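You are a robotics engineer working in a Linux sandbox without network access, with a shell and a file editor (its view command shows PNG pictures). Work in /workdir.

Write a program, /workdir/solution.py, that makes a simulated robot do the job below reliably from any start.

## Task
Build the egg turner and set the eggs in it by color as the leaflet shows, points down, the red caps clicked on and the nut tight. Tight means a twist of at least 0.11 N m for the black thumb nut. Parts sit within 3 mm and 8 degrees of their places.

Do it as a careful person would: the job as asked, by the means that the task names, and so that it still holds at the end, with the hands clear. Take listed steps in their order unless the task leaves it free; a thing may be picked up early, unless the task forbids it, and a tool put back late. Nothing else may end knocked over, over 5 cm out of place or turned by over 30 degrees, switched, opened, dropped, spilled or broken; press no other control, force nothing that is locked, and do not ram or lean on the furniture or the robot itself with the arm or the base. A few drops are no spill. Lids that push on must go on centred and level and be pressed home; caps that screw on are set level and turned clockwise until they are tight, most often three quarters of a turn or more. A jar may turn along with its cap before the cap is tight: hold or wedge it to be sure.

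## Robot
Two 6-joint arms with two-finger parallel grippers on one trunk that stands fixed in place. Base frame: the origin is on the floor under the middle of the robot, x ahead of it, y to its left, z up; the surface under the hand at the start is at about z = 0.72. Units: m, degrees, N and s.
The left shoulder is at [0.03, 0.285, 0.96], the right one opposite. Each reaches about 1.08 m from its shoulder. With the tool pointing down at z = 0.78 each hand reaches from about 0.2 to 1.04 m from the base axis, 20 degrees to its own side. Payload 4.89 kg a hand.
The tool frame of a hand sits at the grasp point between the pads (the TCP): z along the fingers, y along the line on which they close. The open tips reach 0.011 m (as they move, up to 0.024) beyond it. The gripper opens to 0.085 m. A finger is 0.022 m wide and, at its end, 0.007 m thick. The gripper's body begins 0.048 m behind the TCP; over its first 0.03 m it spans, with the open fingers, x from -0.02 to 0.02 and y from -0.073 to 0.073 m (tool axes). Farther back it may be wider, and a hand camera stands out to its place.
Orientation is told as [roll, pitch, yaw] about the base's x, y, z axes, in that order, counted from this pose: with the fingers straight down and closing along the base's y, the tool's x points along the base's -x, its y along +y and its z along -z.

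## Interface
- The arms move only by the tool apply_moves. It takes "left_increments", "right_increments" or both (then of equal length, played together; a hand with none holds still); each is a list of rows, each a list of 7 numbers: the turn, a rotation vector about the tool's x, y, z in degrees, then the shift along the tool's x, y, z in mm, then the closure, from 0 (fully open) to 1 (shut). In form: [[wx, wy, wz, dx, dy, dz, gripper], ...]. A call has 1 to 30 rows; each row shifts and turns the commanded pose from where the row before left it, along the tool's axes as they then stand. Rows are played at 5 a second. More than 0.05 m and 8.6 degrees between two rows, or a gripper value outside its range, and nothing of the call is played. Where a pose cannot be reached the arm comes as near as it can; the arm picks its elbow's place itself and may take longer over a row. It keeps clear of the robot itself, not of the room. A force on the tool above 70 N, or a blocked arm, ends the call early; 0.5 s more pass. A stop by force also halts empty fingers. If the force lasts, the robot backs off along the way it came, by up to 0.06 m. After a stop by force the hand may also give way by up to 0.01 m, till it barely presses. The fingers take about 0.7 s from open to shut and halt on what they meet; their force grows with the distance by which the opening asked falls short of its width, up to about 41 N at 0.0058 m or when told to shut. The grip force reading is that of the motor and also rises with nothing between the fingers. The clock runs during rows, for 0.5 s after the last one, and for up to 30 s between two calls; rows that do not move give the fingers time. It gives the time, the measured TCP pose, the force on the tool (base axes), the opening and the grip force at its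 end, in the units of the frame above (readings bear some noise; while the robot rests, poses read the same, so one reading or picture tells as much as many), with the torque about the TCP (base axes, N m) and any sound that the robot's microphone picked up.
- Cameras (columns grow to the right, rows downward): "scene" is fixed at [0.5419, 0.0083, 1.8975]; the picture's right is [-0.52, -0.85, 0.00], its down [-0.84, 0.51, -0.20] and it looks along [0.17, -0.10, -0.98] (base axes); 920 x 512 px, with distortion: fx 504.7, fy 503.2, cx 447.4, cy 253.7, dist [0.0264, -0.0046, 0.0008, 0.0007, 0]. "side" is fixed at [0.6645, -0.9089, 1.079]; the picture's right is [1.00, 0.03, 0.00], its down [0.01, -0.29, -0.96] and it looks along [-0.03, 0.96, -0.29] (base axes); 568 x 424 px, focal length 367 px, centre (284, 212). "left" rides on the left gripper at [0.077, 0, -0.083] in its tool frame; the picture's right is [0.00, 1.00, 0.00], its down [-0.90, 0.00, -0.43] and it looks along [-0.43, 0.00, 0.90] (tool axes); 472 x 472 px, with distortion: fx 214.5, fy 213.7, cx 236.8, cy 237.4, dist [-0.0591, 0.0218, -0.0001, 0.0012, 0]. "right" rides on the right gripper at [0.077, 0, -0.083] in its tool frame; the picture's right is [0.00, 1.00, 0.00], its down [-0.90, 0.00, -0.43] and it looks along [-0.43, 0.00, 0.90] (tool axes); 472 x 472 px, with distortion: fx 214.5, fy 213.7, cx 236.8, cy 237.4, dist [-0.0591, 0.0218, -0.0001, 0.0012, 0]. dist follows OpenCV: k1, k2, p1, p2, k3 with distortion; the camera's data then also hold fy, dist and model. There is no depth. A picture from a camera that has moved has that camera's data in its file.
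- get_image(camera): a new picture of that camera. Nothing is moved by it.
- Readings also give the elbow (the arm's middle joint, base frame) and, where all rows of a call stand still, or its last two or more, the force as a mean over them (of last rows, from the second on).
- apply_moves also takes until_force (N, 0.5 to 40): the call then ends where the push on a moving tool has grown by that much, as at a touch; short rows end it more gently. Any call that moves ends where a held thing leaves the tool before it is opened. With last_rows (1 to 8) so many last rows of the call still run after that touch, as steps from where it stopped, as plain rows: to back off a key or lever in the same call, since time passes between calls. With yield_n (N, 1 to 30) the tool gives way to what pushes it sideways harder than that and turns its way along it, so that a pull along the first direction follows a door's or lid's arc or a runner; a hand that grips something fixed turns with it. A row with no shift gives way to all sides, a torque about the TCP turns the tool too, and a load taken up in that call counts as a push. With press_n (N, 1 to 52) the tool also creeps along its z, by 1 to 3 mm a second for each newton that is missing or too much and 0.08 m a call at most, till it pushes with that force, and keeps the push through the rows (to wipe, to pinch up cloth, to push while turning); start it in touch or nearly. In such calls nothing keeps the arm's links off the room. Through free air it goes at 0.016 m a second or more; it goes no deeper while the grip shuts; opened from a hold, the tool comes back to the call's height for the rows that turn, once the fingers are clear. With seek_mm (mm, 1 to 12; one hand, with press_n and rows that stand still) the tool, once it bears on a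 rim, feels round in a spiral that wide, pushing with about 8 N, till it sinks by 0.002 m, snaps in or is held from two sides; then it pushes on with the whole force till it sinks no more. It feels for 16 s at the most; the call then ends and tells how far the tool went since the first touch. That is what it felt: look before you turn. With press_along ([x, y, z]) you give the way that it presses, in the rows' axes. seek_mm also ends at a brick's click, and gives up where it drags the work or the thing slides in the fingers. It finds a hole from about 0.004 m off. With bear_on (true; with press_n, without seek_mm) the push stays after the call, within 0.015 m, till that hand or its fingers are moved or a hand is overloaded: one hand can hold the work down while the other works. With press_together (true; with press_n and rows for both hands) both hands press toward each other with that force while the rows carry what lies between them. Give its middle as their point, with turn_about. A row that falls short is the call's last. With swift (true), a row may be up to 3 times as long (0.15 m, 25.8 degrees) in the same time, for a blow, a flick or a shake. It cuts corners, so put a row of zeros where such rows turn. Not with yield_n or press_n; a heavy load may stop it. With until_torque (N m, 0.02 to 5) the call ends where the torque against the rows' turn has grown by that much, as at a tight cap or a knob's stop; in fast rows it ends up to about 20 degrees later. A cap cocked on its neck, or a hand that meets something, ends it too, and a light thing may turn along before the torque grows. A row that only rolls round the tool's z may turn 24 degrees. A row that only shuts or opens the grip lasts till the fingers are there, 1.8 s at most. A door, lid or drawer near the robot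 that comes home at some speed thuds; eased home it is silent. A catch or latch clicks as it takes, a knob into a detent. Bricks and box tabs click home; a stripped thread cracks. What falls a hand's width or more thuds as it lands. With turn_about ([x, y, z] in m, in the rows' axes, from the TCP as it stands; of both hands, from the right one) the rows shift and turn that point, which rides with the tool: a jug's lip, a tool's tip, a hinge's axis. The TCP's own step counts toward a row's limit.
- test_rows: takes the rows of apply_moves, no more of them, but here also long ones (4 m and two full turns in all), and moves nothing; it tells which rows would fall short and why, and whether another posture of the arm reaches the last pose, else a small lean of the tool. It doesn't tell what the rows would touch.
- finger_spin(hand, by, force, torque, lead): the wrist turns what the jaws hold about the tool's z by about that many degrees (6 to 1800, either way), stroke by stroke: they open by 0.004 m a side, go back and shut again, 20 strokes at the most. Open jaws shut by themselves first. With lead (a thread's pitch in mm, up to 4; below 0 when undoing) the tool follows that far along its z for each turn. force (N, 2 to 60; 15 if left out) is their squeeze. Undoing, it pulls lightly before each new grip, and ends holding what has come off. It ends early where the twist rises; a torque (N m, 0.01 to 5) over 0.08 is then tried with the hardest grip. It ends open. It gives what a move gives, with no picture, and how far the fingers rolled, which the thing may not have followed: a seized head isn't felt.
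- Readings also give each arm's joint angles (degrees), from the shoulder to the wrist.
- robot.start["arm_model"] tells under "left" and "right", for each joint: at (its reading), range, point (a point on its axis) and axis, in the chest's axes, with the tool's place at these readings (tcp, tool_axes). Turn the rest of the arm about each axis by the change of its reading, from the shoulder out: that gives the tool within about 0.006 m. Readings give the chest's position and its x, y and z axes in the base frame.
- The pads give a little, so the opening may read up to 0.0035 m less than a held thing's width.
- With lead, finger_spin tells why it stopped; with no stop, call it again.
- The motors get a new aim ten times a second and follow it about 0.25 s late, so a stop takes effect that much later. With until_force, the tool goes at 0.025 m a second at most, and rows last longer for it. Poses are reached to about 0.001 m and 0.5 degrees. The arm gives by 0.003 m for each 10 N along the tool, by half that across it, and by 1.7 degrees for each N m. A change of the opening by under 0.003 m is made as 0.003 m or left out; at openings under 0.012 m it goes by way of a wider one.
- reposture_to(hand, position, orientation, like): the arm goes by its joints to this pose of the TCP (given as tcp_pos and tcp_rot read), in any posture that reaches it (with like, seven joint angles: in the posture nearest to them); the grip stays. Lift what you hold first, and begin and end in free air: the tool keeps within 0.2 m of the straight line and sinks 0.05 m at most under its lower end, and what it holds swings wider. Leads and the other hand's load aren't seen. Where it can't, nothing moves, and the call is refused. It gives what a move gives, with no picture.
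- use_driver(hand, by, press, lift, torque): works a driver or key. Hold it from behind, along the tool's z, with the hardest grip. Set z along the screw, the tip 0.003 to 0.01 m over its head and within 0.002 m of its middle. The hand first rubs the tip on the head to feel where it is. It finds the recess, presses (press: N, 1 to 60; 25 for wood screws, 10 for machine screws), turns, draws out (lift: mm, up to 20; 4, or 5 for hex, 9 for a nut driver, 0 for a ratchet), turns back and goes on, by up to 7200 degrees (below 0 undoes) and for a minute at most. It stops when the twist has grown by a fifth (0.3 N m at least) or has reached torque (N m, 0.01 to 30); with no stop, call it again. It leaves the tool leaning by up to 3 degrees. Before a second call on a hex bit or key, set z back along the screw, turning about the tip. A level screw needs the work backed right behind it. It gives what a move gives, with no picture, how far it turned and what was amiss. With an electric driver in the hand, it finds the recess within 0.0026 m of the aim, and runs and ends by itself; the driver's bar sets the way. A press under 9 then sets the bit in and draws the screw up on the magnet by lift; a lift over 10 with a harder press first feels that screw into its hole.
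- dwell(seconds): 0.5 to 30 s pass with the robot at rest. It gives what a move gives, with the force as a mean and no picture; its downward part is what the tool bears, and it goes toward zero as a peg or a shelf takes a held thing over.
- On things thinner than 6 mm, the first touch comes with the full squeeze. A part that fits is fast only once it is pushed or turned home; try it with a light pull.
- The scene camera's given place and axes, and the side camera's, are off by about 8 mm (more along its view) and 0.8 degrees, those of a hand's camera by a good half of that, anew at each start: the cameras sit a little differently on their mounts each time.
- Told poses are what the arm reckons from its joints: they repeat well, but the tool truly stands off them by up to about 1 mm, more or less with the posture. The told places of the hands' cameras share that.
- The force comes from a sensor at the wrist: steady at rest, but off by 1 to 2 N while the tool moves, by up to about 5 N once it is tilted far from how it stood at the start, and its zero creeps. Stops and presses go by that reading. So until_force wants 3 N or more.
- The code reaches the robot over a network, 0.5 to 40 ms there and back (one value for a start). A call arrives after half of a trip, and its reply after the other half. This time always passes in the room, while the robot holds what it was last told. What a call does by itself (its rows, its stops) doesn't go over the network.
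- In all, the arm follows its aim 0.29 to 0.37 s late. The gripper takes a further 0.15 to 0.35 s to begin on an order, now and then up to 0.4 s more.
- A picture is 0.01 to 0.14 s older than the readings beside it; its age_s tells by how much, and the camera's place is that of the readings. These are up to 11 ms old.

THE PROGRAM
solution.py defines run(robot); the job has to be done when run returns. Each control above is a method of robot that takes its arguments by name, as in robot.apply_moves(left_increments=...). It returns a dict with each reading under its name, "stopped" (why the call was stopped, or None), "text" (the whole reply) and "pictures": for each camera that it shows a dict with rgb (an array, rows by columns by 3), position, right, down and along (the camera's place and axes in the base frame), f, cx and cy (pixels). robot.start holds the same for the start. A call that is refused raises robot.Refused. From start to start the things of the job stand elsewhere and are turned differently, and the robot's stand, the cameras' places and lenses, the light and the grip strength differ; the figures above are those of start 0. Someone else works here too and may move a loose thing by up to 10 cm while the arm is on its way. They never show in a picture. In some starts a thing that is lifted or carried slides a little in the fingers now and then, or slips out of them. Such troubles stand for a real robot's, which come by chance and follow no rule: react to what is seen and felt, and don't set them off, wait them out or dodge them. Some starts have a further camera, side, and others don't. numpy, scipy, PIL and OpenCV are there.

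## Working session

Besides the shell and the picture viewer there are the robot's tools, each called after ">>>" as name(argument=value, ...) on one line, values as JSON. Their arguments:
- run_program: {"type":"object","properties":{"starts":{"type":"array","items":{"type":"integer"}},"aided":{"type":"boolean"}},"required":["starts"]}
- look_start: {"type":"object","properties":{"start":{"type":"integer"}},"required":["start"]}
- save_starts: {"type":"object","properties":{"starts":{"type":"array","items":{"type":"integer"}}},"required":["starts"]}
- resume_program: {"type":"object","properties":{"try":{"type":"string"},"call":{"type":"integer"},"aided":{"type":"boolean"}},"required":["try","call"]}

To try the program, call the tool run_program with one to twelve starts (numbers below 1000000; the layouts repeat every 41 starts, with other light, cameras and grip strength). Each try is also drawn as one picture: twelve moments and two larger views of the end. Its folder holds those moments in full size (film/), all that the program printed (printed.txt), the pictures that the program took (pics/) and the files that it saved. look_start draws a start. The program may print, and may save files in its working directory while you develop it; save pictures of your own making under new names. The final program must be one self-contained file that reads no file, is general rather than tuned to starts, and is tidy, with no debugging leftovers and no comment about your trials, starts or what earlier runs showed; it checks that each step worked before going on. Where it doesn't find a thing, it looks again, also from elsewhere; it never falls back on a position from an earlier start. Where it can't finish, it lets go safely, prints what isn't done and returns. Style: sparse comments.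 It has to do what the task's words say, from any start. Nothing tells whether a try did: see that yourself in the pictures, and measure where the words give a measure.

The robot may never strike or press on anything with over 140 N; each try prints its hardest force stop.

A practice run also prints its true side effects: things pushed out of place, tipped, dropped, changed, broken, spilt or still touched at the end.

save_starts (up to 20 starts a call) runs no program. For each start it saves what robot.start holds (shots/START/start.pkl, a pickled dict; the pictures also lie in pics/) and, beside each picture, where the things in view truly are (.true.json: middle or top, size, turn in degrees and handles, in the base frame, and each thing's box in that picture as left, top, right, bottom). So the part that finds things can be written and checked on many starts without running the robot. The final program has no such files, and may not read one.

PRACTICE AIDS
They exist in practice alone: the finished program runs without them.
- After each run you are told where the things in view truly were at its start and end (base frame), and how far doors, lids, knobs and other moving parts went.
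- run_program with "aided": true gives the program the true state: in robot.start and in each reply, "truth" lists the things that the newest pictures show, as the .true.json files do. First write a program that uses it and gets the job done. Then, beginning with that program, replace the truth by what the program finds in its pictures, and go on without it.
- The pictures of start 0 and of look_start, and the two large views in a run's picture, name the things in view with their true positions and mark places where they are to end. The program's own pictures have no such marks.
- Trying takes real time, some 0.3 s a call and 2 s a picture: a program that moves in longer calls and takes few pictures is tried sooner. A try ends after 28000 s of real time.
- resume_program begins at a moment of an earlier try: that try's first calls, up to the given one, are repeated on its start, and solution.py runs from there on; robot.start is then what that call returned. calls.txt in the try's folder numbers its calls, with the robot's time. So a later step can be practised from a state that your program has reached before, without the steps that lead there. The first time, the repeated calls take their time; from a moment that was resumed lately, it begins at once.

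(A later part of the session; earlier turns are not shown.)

View /tmp/a.png

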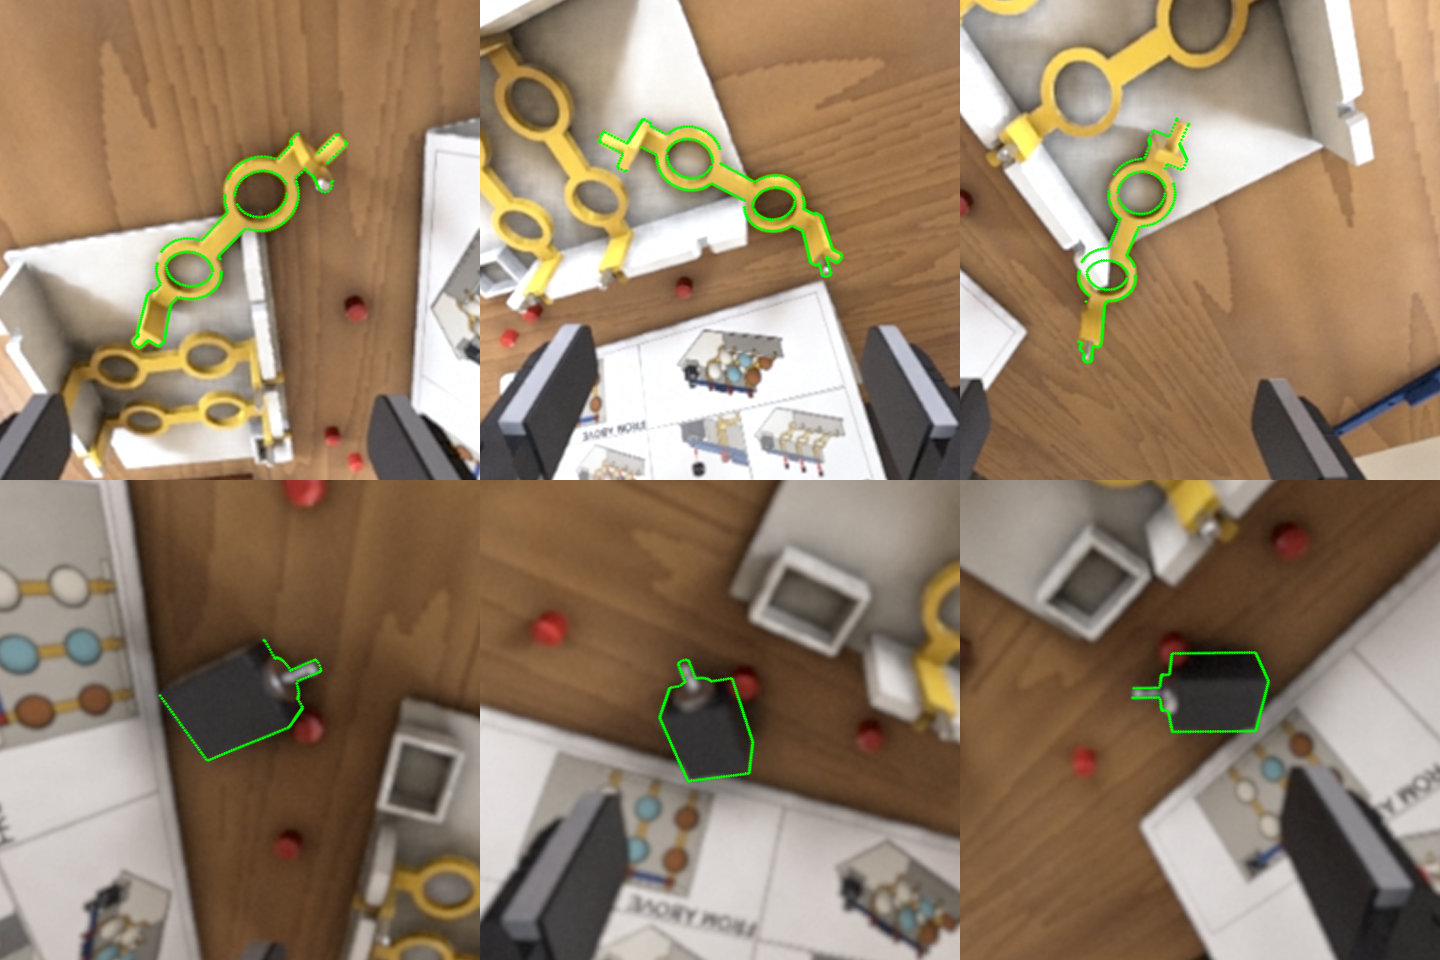

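```bash
cd /workdir && wc -l src/*.py && ls dev && ls -d runs/* 2>/dev/null | tail -20; ls
```

```text
  292 src/a_geometry.py
  109 src/b_models.py
  330 src/c_vision.py
  156 src/d_arm.py
  272 src/e_scene.py
  284 src/f_plan.py
  536 src/g_job.py
 1979 total
b1.py
b2.py
c1.py
col.py
col2.py
ed.py
ex1.py
ex2.py
ex3.py
ex4.py
f1.py
f2.py
f3.py
f4.py
f5.py
fitdims.py
frame.pkl
frame2.pkl
h1.py
h2.py
h3.py
h4.py
kin.py
lib.py
lib0.py
lift.py
m1.py
mk.sh
models.py
mont.py
p1.py
p2.py
p3.py
replay.py
s1.py
s2.py
sab.py
show.py
st.py
sv.py
t1.py
t2.py
t3.py
t4.py
v1.py
v10.py
v2.py
v3.py
v4.py
v5.py
v6.py
v7.py
v8.py
v9.py
wrap.py
runs/007_start0
runs/007_start5
runs/008_start0
runs/008_start21
runs/009_start0
runs/010_start17
runs/010_start19
runs/011_start19
runs/012_start45
runs/012_start47
runs/012_start55
runs/012_start58
runs/012_start67
runs/012_start77
runs/013_start5
runs/013_start9
runs/014_start8
runs/014_start9
runs/015_start1
runs/015_start8
dev
pics
runs
shots
solution.py
src
start0
stats.py
stats2.py
```

```bash
cd /workdir && cat src/a_geometry.py src/b_models.py
```

```text
"""Builds the egg turner as its leaflet shows and sets the eggs in it. Lengths are in mm, angles in degrees."""
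import collections
import functools
import heapq
import itertools

import cv2
import numpy as np
from scipy import linalg, ndimage
from scipy.spatial.transform import Rotation

TABLE = 720.0
X, Y, Z = np.eye(3)


# ---------------------------------------------------------------- geometry

def norm(v):
    return np.linalg.norm(v, axis=-1)


def unit(v):
    v = np.asarray(v, float)
    return v / np.maximum(norm(v), 1e-12)[..., None]


def turn(vector):
    return cv2.Rodrigues(np.radians(np.asarray(vector, float)))[0]


def turn_of(R):
    return np.degrees(Rotation.from_matrix(R).as_rotvec())


def swing(a, b):
    """The shortest turn that takes direction a to direction b, as a rotation vector."""
    axis = np.cross(a, b)
    if norm(axis) < 1e-9:
        axis = np.cross(a, X if abs(a[0]) < 0.9 else Y)
    return unit(axis) * angle(a, b)


def angle(a, b):
    return np.degrees(np.arccos(np.clip(unit(a) @ unit(b), -1, 1)))


def wrap(a):
    return (a + 180.0) % 360.0 - 180.0


def pose(p=(0, 0, 0), R=None):
    T = np.eye(4)
    T[:3, 3] = p
    if R is not None:
        T[:3, :3] = R
    return T


def flat(x, y, z=TABLE, yaw=0.0):
    return pose((x, y, z), turn(Z * yaw))


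def yaw_of(T):
    return np.degrees(np.arctan2(T[1, 0], T[0, 0]))


def inv(T):
    return pose(-T[:3, :3].T @ T[:3, 3], T[:3, :3].T)


def apply(T, P):
    return np.asarray(P, float) @ T[:3, :3].T + T[:3, 3]


def shifted(T, by):
    return pose(T[:3, 3] + by, T[:3, :3])


def raised(T, by):
    return shifted(T, Z * by)


def twist(v):
    return pose(v[:3], turn(v[3:]))


def moved(T, by):
    return pose(T[:3, 3] + by[:3], turn(by[3:]) @ T[:3, :3])


def difference(A, B):
    """The shift and turn, in the room's axes, that move B to A."""
    return np.r_[A[:3, 3] - B[:3, 3], turn_of(A[:3, :3] @ B[:3, :3].T)]


def within(A, B, distance, degrees):
    off = difference(A, B)
    return norm(off[:3]) < distance and norm(off[3:]) < degrees


def line(a, b, step):
    a, b = np.asarray(a, float), np.asarray(b, float)
    n = max(2, int(norm(b - a) / step + 0.37))
    return a + np.outer((np.arange(n) + 0.5) / n, b - a), np.tile(unit(b - a), (n, 1))


def circle(centre, radius, step):
    n = max(12, int(2 * np.pi * radius / step + 0.37))
    a = (np.arange(n) + 0.5) * 2 * np.pi / n
    out = np.stack([np.cos(a), np.sin(a), 0 * a], 1)
    return np.asarray(centre, float) + radius * out, np.cross(Z, out)


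def joined(pairs):
    return tuple(np.concatenate(column) for column in zip(*pairs))


def slab(o, d, lo, hi):
    d = np.where(np.abs(d) < 1e-9, 1e-9, d)
    a, b = (lo - o) / d, (hi - o) / d
    return np.minimum(a, b), np.maximum(a, b)


def round_span(o, D):
    """Where rays from o enter and leave the unit circle or sphere."""
    a, b = np.maximum((D * D).sum(1), 1e-12), D @ o
    root = b * b - a * (o @ o - 1)
    half = np.sqrt(np.maximum(root, 0))
    return np.where(root > 0, (-b - half) / a, np.inf), np.where(root > 0, (-b + half) / a, -np.inf)


class Box:
    def __init__(self, x, y, z, at=None):
        self.lo, self.hi = np.sort(np.array([x, y, z], float), 1).T
        self.at = np.eye(4) if at is None else at

    def hit(self, o, D):
        near, far = slab(o, D, self.lo, self.hi)
        t = near.max(1)
        return np.where((t < far.min(1)) & (t > 0), t, np.inf), np.eye(3)[near.argmax(1)]

    def edges(self, step):
        out = []
        for k in range(3):
            for u, v in itertools.product((self.lo, self.hi), repeat=2):
                a = self.lo.copy()
                a[k - 1], a[k - 2] = u[k - 1], v[k - 2]
                b = a.copy()
                b[k] = self.hi[k]
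                out.append(line(a, b, step))
        return out

    def outline(self, eye, step):
        return []

    def corners(self):
        return np.array(list(itertools.product(*zip(self.lo, self.hi))))

    def distance(self, P):
        q = np.maximum(self.lo - P, P - self.hi)
        return norm(np.maximum(q, 0)) + np.minimum(q.max(1), 0)


class Tube:
    def __init__(self, radius, z, at=None, bore=0.0, rims=None):
        self.radius, self.z, self.bore, self.rims = radius, sorted(z), bore, z if rims is None else rims
        self.at = np.eye(4) if at is None else at

    def hit(self, o, D):
        a, b = slab(o[2], D[:, 2], *self.z)
        c, d = round_span(o[:2] / self.radius, D[:, :2] / self.radius)
        t, end = np.maximum(a, c), np.minimum(b, d)
        if self.bore:
            e, f = round_span(o[:2] / self.bore, D[:, :2] / self.bore)
            t = np.where((t > e) & (t < f), f, t)
        t = np.where((t < end) & (t > 0), t, np.inf)
        side = unit((o + D * np.minimum(t, 1e5)[:, None]) * (1, 1, 0))
        return t, np.where((t == a)[:, None], Z, side)

    def edges(self, step):
        return [circle(Z * z, r, step) for z in self.rims for r in (self.radius, self.bore) if r]

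    def outline(self, eye, step):
        spread = np.arccos(min(1.0, self.radius / max(norm(eye[:2]), 1e-6)))
        spots = [self.radius * np.array([np.cos(a), np.sin(a)])
                 for a in np.arctan2(eye[1], eye[0]) + np.array([spread, -spread])]
        return [line([*s, self.z[0]], [*s, self.z[1]], step) for s in spots]

    def corners(self):
        return np.array(list(itertools.product(*[(-self.radius, self.radius)] * 2, self.z)))

    def distance(self, P):
        r = norm(P[:, :2])
        across = np.maximum(r - self.radius, self.bore - r) if self.bore else r - self.radius
        q = np.stack([across, np.maximum(self.z[0] - P[:, 2], P[:, 2] - self.z[1])], 1)
        return norm(np.maximum(q, 0)) + np.minimum(q.max(1), 0)


class Ovoid:
    """An egg about its middle, with its point toward -z."""

    def __init__(self, radius, half, taper):
        self.axes, self.taper, self.at = np.array([radius, radius, half]), taper, np.eye(4)

    def surface(self, S):
        P = S * self.axes
        P[:, :2] *= 1 + self.taper * S[:, 2:]
        return P

    def hit(self, o, D):
        t = round_span(o / self.axes, D / self.axes)[0]
        return np.where(t > 0, t, np.inf), unit(o + D * np.minimum(t, 1e5)[:, None])

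    def corners(self):
        return np.array(list(itertools.product((-1, 1), repeat=3))) * self.axes

    def rim(self, eye, count=72):
        """Points of the outline as seen from eye, with the outward normals there."""
        w = unit(eye / self.axes)
        around = circle((0, 0, 0), 1.0, 2 * np.pi / count)[0] @ turn(swing(Z, w)).T
        low, high = np.full(count, -0.6), np.full(count, 1.3)
        for _ in range(11):
            mid = (low + high) / 2
            S = around * np.cos(mid)[:, None] + np.outer(np.sin(mid), w)
            P, k = self.surface(S), 1 + self.taper * S[:, 2]
            N = S / self.axes
            N[:, :2] /= k[:, None]
            N[:, 2] -= (1 - S[:, 2] ** 2) * self.taper / (k * self.axes[2])
            facing = ((eye - P) * N).sum(1) > 0
            low, high = np.where(facing, low, mid), np.where(facing, mid, high)
        return P, unit(N)

    def distance(self, P):
        k = 1 + self.taper * np.clip(P[:, 2:] / self.axes[2], -1, 1)
        S = np.hstack([P[:, :2] / k, P[:, 2:]]) / self.axes
        r = np.maximum(norm(S), 1e-6)
        return r * (r - 1) / np.maximum(norm(S / self.axes), 1e-9)


class Shape:
    """A body made of solids. Marks are edges on its surface that no solid has, such as holes."""

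    def __init__(self, solids, marks=(), step=2.0):
        self.solids, self.step = solids, step
        self.backs = [inv(s.at) for s in solids]
        self.round = solids[0] if isinstance(solids[0], Ovoid) else None
        if self.round:
            self.points = self.round.surface(unit(np.random.default_rng(0).normal(size=(400, 3))))
        else:
            pairs = [(apply(s.at, P), T @ s.at[:3, :3].T) for s in solids for P, T in s.edges(step)]
            self.points, self.tangents = joined(pairs + list(marks))
            self.marked = np.arange(len(self.points)) >= sum(len(P) for P, _ in pairs)
        self.lo, self.hi = self.points.min(0) - 0.5, self.points.max(0) + 0.5
        self.centre = np.zeros(3) if self.round else (self.lo + self.hi) / 2
        self.radius = norm(self.points - self.centre).max() + 1
        self.few, self.recent = self.points[::max(1, len(self.points) // 200)], []

    def hit(self, o, D):
        best, normal = np.full(len(D), np.inf), np.zeros_like(D)
        for solid, back in zip(self.solids, self.backs):
            t, n = solid.hit(apply(back, o), D @ back[:3, :3].T)
            nearer = t < best
            best[nearer], normal[nearer] = t[nearer], n[nearer] @ back[:3, :3]
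        return best, normal

    def distance(self, P):
        return np.min([s.distance(apply(b, P)) for s, b in zip(self.solids, self.backs)], 0)

    def edges(self, eye):
        """The edge points seen from eye, the outward direction across each, and whether it is on the outline."""
        for earlier, edges in self.recent:
            if norm(eye - earlier) < 0.015 * norm(eye):
                return edges
        self.recent = [(eye, self.trace(eye))] + self.recent[:30]
        return self.recent[0][1]

    def trace(self, eye):
        if self.round:
            P, M = self.round.rim(eye)
            return P, M, np.ones(len(P), bool)
        sides = [(apply(s.at, P), T @ s.at[:3, :3].T) for s, b in zip(self.solids, self.backs)
                 for P, T in s.outline(apply(b, eye), self.step)]
        P, T = joined([(self.points, self.tangents)] + sides)
        M, far = unit(np.cross(T, P - eye)), norm(P - eye)
        (ta, na), (tb, nb) = (self.hit(eye, unit(P + 0.1 * s * M - eye)) for s in (1, -1))
        nearest = np.minimum(ta, tb)
        marked = np.r_[self.marked, np.zeros(len(P) - len(self.marked), bool)]
        outer = np.isinf(ta) != np.isinf(tb)
        crease = (np.abs((na * nb).sum(1)) < 0.8) | (np.maximum(ta, tb) > far + 4)
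        grazing = np.arange(len(P)) >= len(self.marked)
        seen = (nearest > far - 0.8 - 2 * grazing) & (nearest < far + 4) & (outer | crease | marked)
        return P[seen], np.where((ta < tb)[:, None], -M, M)[seen], outer[seen]


# ---------------------------------------------------------------- the things

SLOTS = (-35.0, 35.0, 105.0)
EGG_ORDER = ("white", "blue", "brown")
LINK_X, POCKET_Y, RING_X = 75.0, -105.0, 37.0
MOTOR_SEAT, CRADLE_SEAT, TRUNNION, PIN_TOP, STUD_TOP, BAR_SEAT, BAR_TOP = 8.0, 20.0, 35.0, 64.0, 76.0, 66.0, 74.0
EGG_IN_RING, EGG_IN_CUP = 22.6, 38.3
CUPS = [(x, y) for x in (-75.0, 0.0, 75.0) for y in (-37.5, 37.5)]
OPEN = 85.3


def frame_shape():
    solids = [Box((-94.4, 94.4), (-141.8, 141.8), (2.5, 6.4))]
    ends = np.r_[-65.2, np.add.outer(SLOTS, (-4.7, 4.7)).ravel(), 135.2].reshape(-1, 2)
    for s in (1, -1):
        solids += [Box((s * 79.6, s * 88.1), (-65.2, 135.2), (6.4, 51))]
        solids += [Box((s * 79.6, s * 88.1), end, (51, 62)) for end in ends]
        solids += [Box(LINK_X + s * np.array([15.6, 19]), POCKET_Y + np.array([-24, 24]), (6.4, 22)),
                   Box(LINK_X + np.array([-15.6, 15.6]), POCKET_Y + s * np.array([20.6, 24]), (6.4, 22))]
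    return Shape(solids, step=3.0)


def cradle_shape():
    solids = [Box((-15, 15), (-7, 7), (0, 8)), Tube(3, (45, PIN_TOP), pose(X * LINK_X))]
    for s in (1, -1):
        solids += [Tube(23, (0, 8), pose(X * s * RING_X), bore=17), Box((s * 59, s * 72), (-7, 7), (0, 8)),
                   Box((s * 72, s * 78), (-9, 9), (0, 45)), Tube(3.5, (s * 78, s * 94), pose(Z * TRUNNION, turn(Y * 90)))]
    return Shape(solids)


def finger_drop(opening):
    """How much farther the pads stand out than when the jaws are wide open."""
    return np.sqrt(57.5 ** 2 - (opening / 2 - 5.65) ** 2) - 44


def pad_boxes(opening):
    h, d = opening / 2, finger_drop(opening)
    return [Box((-9.7, 9.7), (s * (h - 0.35), s * (h + 7.85)), (d - 26.5, d + 11.05)) for s in (1, -1)]


@functools.lru_cache(None)
def gripper_shape(opening):
    h, d = opening / 2, finger_drop(opening)
    solids = pad_boxes(opening) + [Box((-21, 21), (-38, 38), (-98, -53)), Tube(40, (-190, -96))]
    for s in (1, -1):
        solids += [Box((-8, 8), (s * (h + 7), s * (h + 14)), (d - 27, d - 6)),
                   Box((-14, 14), (s * (h + 2), s * (h + 31)), (d - 46, d - 26))]
        for a, b, half in (((0, s * 13.2, -77.5), (0, s * (h + 7.5), d - 33.5), 19.5),
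                           ((0, s * (31.2 + 0.73 * h), d - 87), (0, s * (h + 25.5), d - 40), 14)):
            link = np.subtract(b, a)
            solids.append(Box((-half, half), (-6, 6), (-6, norm(link) + 6), pose(a, turn(swing(Z, link)))))
    return Shape(solids, step=4.0)


class Kind:
    """Period is the turn after which it looks the same (0: round); rests are the ways it can lie, and from its tips
    it sinks into a more upright one; above steel it has not its own colour; slant is how far off level (as a sine)
    the jaws may close on it."""

    def __init__(self, name, shape, colour, period, rests=(), tips=(), steel=np.inf):
        self.name, self.shape, self.colour, self.period, self.steel = name, shape, colour, period, steel
        self.rests, self.tips = ([pose(Z * -(shape.points @ R[2]).min(), R) for R in map(turn, turns)]
                                 for turns in (((0, 0, 0), *rests), tips))
        self.slant = 0.52 if shape.round else 0.76
        if not shape.round:
            self.rests[0] = np.eye(4)


EGG_SHAPE = Shape([Ovoid(21.4, 28.5, 0.07)])
PADS = Kind("pads", Shape(pad_boxes(OPEN), step=1.0), "black", 180)
FRAME = Kind("frame", frame_shape(), "white", 180)
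LEAFLET = Kind("leaflet", Shape([Box((0, 9), (-205, 205), (0, 300), pose(R=turn(Y * 30))),
                                 Box((5, 180), (-205, 205), (0, 3))], step=8.0), "white", 360)
BOARD = Kind("egg board", Shape([Box((-110, 110), (-72, 72), (0, 8))]
                                + [Tube(24, (8, 24), pose((x, y, 0)), bore=18) for x, y in CUPS], step=3.0), "board", 180)
CRADLE = Kind("cradle", cradle_shape(), "yellow", 180, [X * 110.7, X * -110.7], [X * 43, X * -43, X * 137, X * -137], 45.1)
MOTOR = Kind("motor", Shape([Box((-19.5, 19.5), (-14.4, 14.4), (0, 51.7)), Tube(11, (51.7, 57.6), rims=(57.6,)),
                             Tube(3, (57.6, STUD_TOP), rims=(STUD_TOP,))], step=1.5),
             "black", 180, [X * 90, Y * 90], steel=51.8)
BAR = Kind("link bar", Shape([Box((-114, 114), (-7, 7), (0, 7)), Box((-20, 20), (-3, 3), (7, 22))],
                             [circle((x, 0, 7), 3.75, 1.2) for x in (-105, -35, 35, 105)]), "navy", 180, [X * 90])
CAP = Kind("cap", Shape([Tube(7.8, (0, 12.5)), Tube(4.8, (12.5, 15.6), rims=(15.6,))], [circle((0, 0, 0), 3, 1.0)], step=1.0),
           "red", 0, [Y * 90, Y * 180])
NUT = Kind("thumb nut", Shape([Tube(12.8, (0, 12.2)), Tube(11.8, (12.2, 13.6), bore=3, rims=(13.6,))], step=1.0),
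           "black", 0, [Y * 90])
EGGS = [Kind(colour + " egg", EGG_SHAPE, colour, 0, [Y * 90]) for colour in EGG_ORDER]


class Thing:
    def __init__(self, kind, at):
        self.kind, self.shape, self.at = kind, kind.shape, at
        self.base, self.seat, self.lost = None, None, False

    @property
    def middle(self):
        return apply(self.at, self.shape.centre)

    @property
    def lean(self):
        return angle(self.at[:3, 2], Z)

    @property
    def points(self):
        return apply(self.at, self.shape.few)

    def distance(self, P):
        return self.shape.distance(apply(inv(self.at), P))
```

```bash
cd /workdir && cat src/c_vision.py
```

```text
# ---------------------------------------------------------------- pictures

MOUNT = pose((77, 0, -83), Rotation.from_euler("xyz", [-25.5, 0, 90], degrees=True).as_matrix())

# Against the table's wood: log red/green, log blue/green, their spread, and the range of log brightness.
TINTS = {"wood": (0.02, -0.02, 0.14, -1.6, 0.8), "grey": (-0.33, 0.48, 0.15, -3.0, 2.0),
         "blue": (-0.68, 0.62, 0.14, -0.3, 2.0), "navy": (-0.9, 1.2, 0.2, -2.2, -0.3),
         "red": (0.9, 0.25, 0.22, -2.4, 0.0), "board": (0.25, 0.27, 0.15, -2.6, -1.1),
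         "yellow": (-0.03, -0.75, 0.22, -1.2, 1.2)}


class Camera:
    """What is known of one hand's camera: how it truly sits on its mount and how it shows the wood."""

    def __init__(self):
        self.fix, self.wood = np.eye(4), np.array([0.4, -0.54])


class View:
    def __init__(self, picture, camera, opening):
        self.image = np.asarray(picture["rgb"]).astype(np.float32)
        self.size = np.array(self.image.shape[1::-1])
        axes = np.array([picture["right"], picture["down"], picture["along"]], float).T
        self.told = pose(1000 * np.array(picture["position"]), Rotation.from_matrix(axes).as_matrix())
        self.f = np.array([picture["f"], picture.get("fy", picture["f"])], float)
        self.c = np.array([picture["cx"], picture["cy"]], float) - 0.5
        self.dist = np.array(picture.get("dist", np.zeros(5)), float)
        self.camera, self.opening = camera, opening
        self.tool = self.told @ inv(MOUNT)
        self.tints, self.maps, self.depths = self.against_wood(), {}, {}

    @property
    def at(self):
        return self.told @ self.camera.fix

    @property
    def eye(self):
        return self.at[:3, 3]

    def against_wood(self):
        logs = np.log(cv2.GaussianBlur(self.image, (0, 0), 0.7) + 4)
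        tints = np.dstack([logs[..., 0] - logs[..., 1], logs[..., 2] - logs[..., 1], logs[..., 1]])
        some = tints[::3, ::3].reshape(-1, 3)
        wood = np.r_[self.camera.wood, np.percentile(some[:, 2], 90) - 0.9]
        for reach in (0.3, 0.2, 0.12):
            near = (norm(some[:, :2] - wood[:2]) < reach) & (some[:, 2] > 3.2)
            if near.mean() > 0.02:
                wood = np.median(some[near], 0)
        self.camera.wood = (self.camera.wood + wood[:2]) / 2
        return tints - wood.astype(np.float32)

    def colour(self, name):
        """For each pixel, how likely it shows that colour."""
        if not self.maps:
            a, b, light = np.moveaxis(self.tints, 2, 0)
            costs = np.array([((a - ta) ** 2 + (b - tb) ** 2) / spread ** 2
                              + ((light - np.clip(light, low, high)) / 0.2) ** 2
                              for ta, tb, spread, low, high in TINTS.values()])
            odds = np.exp((costs.min(0) - costs) / 3)
            self.maps = dict(zip(TINTS, odds / odds.sum(0)))
            self.maps["white"] = self.maps["grey"] * np.clip((light + 0.8) / 0.7, 0, 1)
            self.maps["black"] = self.maps["grey"] * np.clip((0.4 - light) / 0.6, 0, 1)
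            self.maps["table"] = self.maps["wood"] * (light > -0.8)
            warmth = cv2.GaussianBlur(a + 0.35 * b + 0.05 * light, (0, 0), 1.0)
            self.maps["brown"] = self.maps["wood"] * np.clip(warmth / 0.11, 0, 1)
        return self.maps[name]

    def pixels(self, P):
        """Pixels of points given in the camera's frame."""
        x, y = (P[:, :2] / np.maximum(P[:, 2:], 1e-3)).T
        k1, k2, p1, p2, k3 = self.dist
        r = np.minimum(x * x + y * y, 4.0)
        gain = 1 + r * (k1 + r * (k2 + r * k3))
        bent = np.stack([x * gain + 2 * p1 * x * y + p2 * (r + 2 * x * x),
                         y * gain + 2 * p2 * x * y + p1 * (r + 2 * y * y)], 1)
        return bent * self.f + self.c

    def project(self, P):
        return self.pixels(apply(inv(self.at), np.atleast_2d(P)))

    def rays(self, uv):
        K = np.array([[self.f[0], 0, self.c[0]], [0, self.f[1], self.c[1]], [0, 0, 1]])
        q = cv2.undistortPoints(np.asarray(uv, float).reshape(-1, 1, 2), K, self.dist)[:, 0]
        return unit(np.c_[q, np.ones(len(q))]) @ self.at[:3, :3].T

    def inside(self, uv, margin=4):
        return ((uv > margin) & (uv < self.size - 1 - margin)).all(-1)

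    def cover(self, things, grow=1):
        """A half-size picture of the distance to the nearest of the gripper and the things."""
        width, height = self.size // 2
        depth = np.full((height, width), 1e4, np.float32)
        for shape, at in [(gripper_shape(round(self.opening)), self.tool)] + [(t.shape, t.at) for t in things]:
            key = (id(shape), np.round(inv(self.at) @ at, 4).tobytes())
            if key not in self.depths:
                self.depths = dict(list(self.depths.items())[-40:])
                self.depths[key] = self.depth_of(shape, at, width, height)
            depth = np.minimum(depth, self.depths[key])
        return cv2.erode(depth, np.ones((2 * grow + 1,) * 2, np.uint8))

    def depth_of(self, shape, at, width, height):
        depth = np.full((height, width), 1e4, np.float32)
        for solid, back in zip(shape.solids, shape.backs):
            P = apply(inv(self.at) @ at @ solid.at, solid.corners())
            if P[:, 2].max() < 1:
                continue
            uv = self.pixels(P) / 2
            lo = np.clip(uv.min(0) - 4, 0, (width, height)).astype(int) if P[:, 2].min() > 1 else (0, 0)
            hi = np.clip(uv.max(0) + 5, 0, (width, height)).astype(int) if P[:, 2].min() > 1 else (width, height)
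            window = depth[lo[1]:hi[1], lo[0]:hi[0]]
            if window.size:
                local = back @ inv(at)
                D = self.rays(2 * np.dstack(np.meshgrid(range(lo[0], hi[0]), range(lo[1], hi[1]))))
                t = solid.hit(apply(local, self.eye), D @ local[:3, :3].T)[0]
                np.minimum(window, t.reshape(window.shape), out=window, casting="unsafe")
        return depth

    def shows(self, P, cover):
        """Which points of the room are in the picture and not hidden, and their pixels."""
        local = apply(inv(self.at), P)
        uv = self.pixels(local)
        free = sample(cover, uv / 2, cv2.INTER_NEAREST) > norm(local) - 2.5
        return free & self.inside(uv) & (local[:, 2] > 20), uv


def sample(image, uv, how=cv2.INTER_LINEAR):
    uv = np.asarray(uv, np.float32)
    grid = uv.reshape(-1, 2)
    grid = np.vstack([grid, np.zeros((256 - len(grid) % 256, 2), np.float32)]).reshape(-1, 256, 2)
    out = cv2.remap(image, grid, None, how, borderMode=cv2.BORDER_REPLICATE)
    return out.reshape(-1, *image.shape[2:])[:uv.size // 2].reshape(*uv.shape[:-1], *image.shape[2:])


class Edges:
    """A thing's edges in one view, each paired with the picture's edge nearest across it."""

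    def __init__(self, view, thing, cover, reach):
        self.view, back = view, inv(view.at)
        reach = round(2 * reach) / 2
        P, M, outer = thing.shape.edges(apply(inv(thing.at), view.eye))
        self.count = outer.sum()
        keep = (outer | (reach < 3)) & view.shows(apply(thing.at, P), cover)[0]
        self.points, self.outer = P[keep], outer[keep]
        self.tinted = self.outer & (self.points[:, 2] < thing.kind.steel)
        P, M = apply(back @ thing.at, self.points), M[keep] @ (back @ thing.at)[:3, :3].T
        uv = view.pixels(P)
        along = unit(view.pixels(P + 0.2 * unit(np.cross(M, P))) - uv)
        n = np.stack([-along[:, 1], along[:, 0]], 1)
        n *= np.sign(((view.pixels(P + 0.2 * M) - uv) * n).sum(1))[:, None]
        t = np.arange(-reach - 2, reach + 2.01, 0.5)
        grid = uv[:, None] + t[:, None] * n[:, None]
        profile = sum(sample(view.image, grid + s * along[:, None]) for s in (-0.8, 0, 0.8)) / 3
        slope = 2 * norm(ndimage.gaussian_filter1d(profile, 1.2, axis=1, order=1, mode="nearest"))
        slope *= 120 / (profile.mean((1, 2))[:, None] + 40)
        own = sample(view.colour(thing.kind.colour), grid)
        step = own[:, :-8] - own[:, 8:]
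        if thing.kind.colour == "brown":
            step = np.maximum(step, 0.2 * sample(view.colour("wood"), grid[:, :-8]))
        peak = (slope[:, 4:-4] >= slope[:, 3:-5]) & (slope[:, 4:-4] > slope[:, 5:-3])
        score = np.sqrt(slope[:, 4:-4]) * peak * np.exp(-0.5 * (t[4:-4] / reach) ** 2)
        score *= np.where(self.tinted[:, None], np.clip(step, 0.1, 1), 1)
        rows, k = np.arange(len(P)), score.argmax(1)
        a, b, c = (slope[rows, k + j] for j in (3, 4, 5))
        self.offset = t[k + 4] + 0.25 * np.clip((a - c) / np.minimum(a - 2 * b + c, -1e-6), -1, 1)
        self.found, self.normal = uv + self.offset[:, None] * n, n
        self.strength, self.step = b * (score[rows, k] > 0), step[rows, k]
        self.weight = np.clip(self.strength / 8 - 0.2, 0, 1) * np.where(self.tinted, np.clip(2 * self.step, 0.3, 1), 0.5)
        self.weight *= np.minimum(1, thing.shape.step * view.f[0] / norm(P) / 1.5)
        self.scale = np.full(len(P), max(0.35, reach / 4))

    def terms(self, at):
        """Misses in pixels, and their rates for shifts and turns of the thing (room axes) and of the camera."""
        view = self.view
        W = apply(at, self.points)
        P = apply(inv(view.at), W)
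        uv = view.pixels(P)
        g = np.stack([((view.pixels(P + 0.01 * e) - uv) * self.normal).sum(1) * 100 for e in (X, Y, Z)], 1)
        G = g @ view.at[:3, :3].T
        return (((uv - self.found) * self.normal).sum(1), np.hstack([G, np.radians(np.cross(W - at[:3, 3], G))]),
                -np.hstack([g, np.radians(np.cross(P, g))]))


def robust_step(J, miss, weight, prior, gone, scale):
    step = np.zeros(len(gone))
    for _ in range(6):
        w = weight / (1 + ((miss + J @ step) / scale) ** 2)
        H = (J.T * w) @ J + prior
        step = -np.linalg.solve(H, (J.T * w) @ miss + prior @ gone)
    return step, H


def stiffness(give, axes=np.eye(3)):
    both = np.kron(np.eye(2), axes)
    return both @ np.diag(1 / np.asarray(give, float) ** 2) @ both.T


FLAT = stiffness((30, 30, 0.3, 0.02, 0.02, 30))
LOOSE = stiffness((30, 30, 30, 40, 40, 40))


def reach_in(view, thing, doubt):
    return float(np.clip(doubt * view.f[0] / norm(thing.middle - view.eye), 1.5, 14))


def doubts(doubt):
    return [*np.geomspace(doubt, 1.0, int(np.log(doubt) / 0.45) + 2), 0.8]


class Fit:
    """Moves a copy of the thing, about doubt off, till its edges lie on those in the pictures. Blur makes outlines
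    swell or shrink a little, which is fitted along."""

    def __init__(self, thing, views, prior, doubt, covers):
        self.thing, gone = Thing(thing.kind, thing.at), np.zeros(7)
        prior = linalg.block_diag(prior, 1 / 0.2 ** 2)
        for off in doubts(doubt):
            self.edges = [Edges(v, self.thing, c, reach_in(v, thing, off)) for v, c in zip(views, covers)]
            miss, J, _ = joined(e.terms(self.at) for e in self.edges)
            weight, scale, outer = joined((e.weight, e.scale, e.outer) for e in self.edges)
            miss, J = miss + gone[6] * outer, np.c_[J, outer]
            step, H = robust_step(J, miss, weight, prior, gone, scale)
            self.thing.at, gone = moved(self.at, step[:6]), gone + step
        miss += J @ step
        tinted, contrast, strength = joined((e.tinted, e.step, e.strength) for e in self.edges)
        good = np.exp(-0.5 * (miss / 0.7) ** 2) * np.clip(strength / 3 - 0.5, 0, 1)
        self.seen = sum(e.outer.sum() / max(e.count, 1) for e in self.edges)
        self.sharp = good[tinted].sum() / (tinted.sum() + 3)
        self.score = (good * np.clip(contrast / 0.35, 0, 1))[tinted].sum() / (tinted.sum() + 3)
        self.cost = weight @ np.log1p((miss / 0.35) ** 2) / max(weight.sum(), 1e-6)

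    @property
    def at(self):
        return self.thing.at


def calibrate(camera, views, frame, others=()):
    """Finds how the camera sits, from the frame and the open pads in views at several rolls. Gives the frame's fit."""
    frame, gone = Thing(frame.kind, frame.at), np.zeros(12)
    prior = np.diag(1 / np.array([30, 30, 0.3, 0.01, 0.01, 30, 6, 6, 6, 0.6, 0.6, 0.6]) ** 2)
    gone[2:5] = frame.at[2, 3] - TABLE, *swing(Z, frame.at[:3, 2])[:2]
    gone[6:] = *camera.fix[:3, 3], *turn_of(camera.fix[:3, :3])
    for off in (14, 12, 9, 6, 4, 2.5, 1.5, 1, 1):
        terms = []
        for view in views:
            cover = view.cover(others, 2 + 2 * (off > 6))
            edges = Edges(view, frame, cover, reach_in(view, frame, off))
            terms.append((*edges.terms(frame.at), edges.weight, edges.scale))
            if off < 3:
                pads = Edges(view, Thing(PADS, view.tool), np.full_like(cover, 1e4), 1.5 * off)
                miss, J, K = pads.terms(view.tool)
                terms.append((miss, 0 * J, K, 0.4 * pads.weight * pads.outer * (pads.points[:, 2] > -8), pads.scale))
        miss, J, K, weight, scale = joined(terms)
        step = robust_step(np.hstack([J, K]), miss, weight, prior, gone, scale)[0]
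        frame.at, camera.fix, gone = moved(frame.at, step[:6]), camera.fix @ twist(step[6:]), gone + step
    return Fit(frame, views, FLAT, 1.5, [view.cover(others) for view in views])


class Sweep:
    """The views laid onto level planes over a patch of the table, in which to look for a kind of thing."""

    def __init__(self, views, things, lo, hi, cell=3.0):
        self.views, self.lo, self.cell = views, np.asarray(lo, float), cell
        self.xy = np.dstack(np.meshgrid(*(np.arange(a, b, cell) for a, b in zip(lo, hi)), indexing="ij"))
        self.covers, self.planes = [v.cover(things, 2) for v in views], {}

    def layer(self, colour, z):
        """The mean and the least of that colour over the views, less a half; zero where nothing is seen."""
        shape = self.xy.shape[:2]
        if z not in self.planes:
            P = np.c_[self.xy.reshape(-1, 2), np.full(np.prod(shape), TABLE + z)]
            self.planes[z] = [(seen.reshape(shape) * (300 / norm(P - v.eye).reshape(shape)).astype(np.float32) ** 2,
                               uv.reshape(*shape, 2).astype(np.float32))
                              for v, cover in zip(self.views, self.covers) for seen, uv in [v.shows(P, cover)]]
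        weights = np.array([w for w, _ in self.planes[z]])
        values = np.array([cv2.remap(v.colour(colour), uv, None, cv2.INTER_LINEAR) - 0.5
                           for v, (_, uv) in zip(self.views, self.planes[z])])
        total = weights.sum(0)
        least = np.where(weights > 0, values, 0.5).min(0) * (total > 0)
        return ((weights * values).sum(0) / (total + 1e-6)).astype(np.float32), least.astype(np.float32)

    def table(self, near):
        """Corners of the wood that is seen in one piece around that point."""
        wood = ndimage.binary_opening(self.layer("table", 0)[0] > 0.1, iterations=int(12 / self.cell) + 1)
        labels, count = ndimage.label(wood)
        around = np.bincount(labels[norm(self.xy - near[:2]) < 300], minlength=count + 1)
        around[0] = 0
        points = self.xy[np.isin(labels, np.flatnonzero(around * self.cell ** 2 > 3000))]
        return cv2.convexHull(points.astype(np.float32))[:, 0] if len(points) else np.zeros((0, 2), np.float32)

    def within(self, corners):
        mask = np.zeros(self.xy.shape[:2], np.uint8)
        cv2.fillConvexPoly(mask, np.round((corners - self.lo)[:, ::-1] / self.cell).astype(np.int32), 1)
        return mask > 0

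    def stencil(self, kind, at, z, rim):
        n = int((kind.shape.radius + norm(apply(at, kind.shape.centre)[:2]) + rim) / self.cell) + 2
        xy = np.dstack(np.meshgrid(*[np.arange(-n, n + 1) * self.cell] * 2, indexing="ij")).reshape(-1, 2)
        P = apply(inv(at), np.c_[xy, np.full(len(xy), z)])
        d = kind.shape.distance(P).reshape(2 * n + 1, -1)
        inner = (d < 0.1) & (P[:, 2] < kind.steel).reshape(d.shape)
        gap = cv2.distanceTransform((d >= 0.1).astype(np.uint8), cv2.DIST_L2, 3) * self.cell
        return inner.astype(np.float32), ((gap > 0) & (gap <= rim)).astype(np.float32)

    def search(self, kind, rests, heights, count, where=None, rim=9.0):
        """The likeliest poses, best first, each with its match from -1 to 1."""
        layers = [self.layer(kind.colour, z) for z in heights]
        best, poses, which = np.full(self.xy.shape[:2], -2, np.float32), [], np.zeros(self.xy.shape[:2], int)
        for rest in rests:
            stencils = [self.stencil(kind, rest, z, rim) for z in heights]
            inner, outer = (sum(s[k].sum() for s in stencils) for k in (0, 1))
            period = kind.period if abs(rest[2, 2]) > 0.9 else 360
            span = (-40, 41) if kind is LEAFLET else (0, period or 1)
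            for yaw in np.arange(*span, np.clip(600 / kind.shape.radius, 4, 30)):
                score = 0
                for (mean, least), (a, b) in zip(layers, stencils):
                    if a.any():
                        spin = cv2.getRotationMatrix2D((len(a) // 2,) * 2, float(yaw), 1)
                        a, b = (cv2.warpAffine(k, spin, k.shape) for k in (a / inner, b / outer))
                        score = score + cv2.filter2D(mean, -1, a, borderType=cv2.BORDER_CONSTANT) \
                            - cv2.filter2D(least, -1, b, borderType=cv2.BORDER_CONSTANT)
                which[score > best], best = len(poses), np.maximum(best, score)
                poses.append(flat(0, 0, TABLE, yaw) @ rest)
        if where is not None:
            best[~where] = -2
        apart = 2 * int(min(kind.shape.radius, 30) * 0.8 / self.cell) + 1
        peaks = np.argwhere((best == ndimage.maximum_filter(best, apart)) & (best > 0.1))
        peaks = sorted(map(tuple, peaks), key=lambda p: -best[p])[:count]
        return [(Thing(kind, shifted(poses[which[p]], (*self.xy[p], 0))), float(best[p])) for p in peaks]
```

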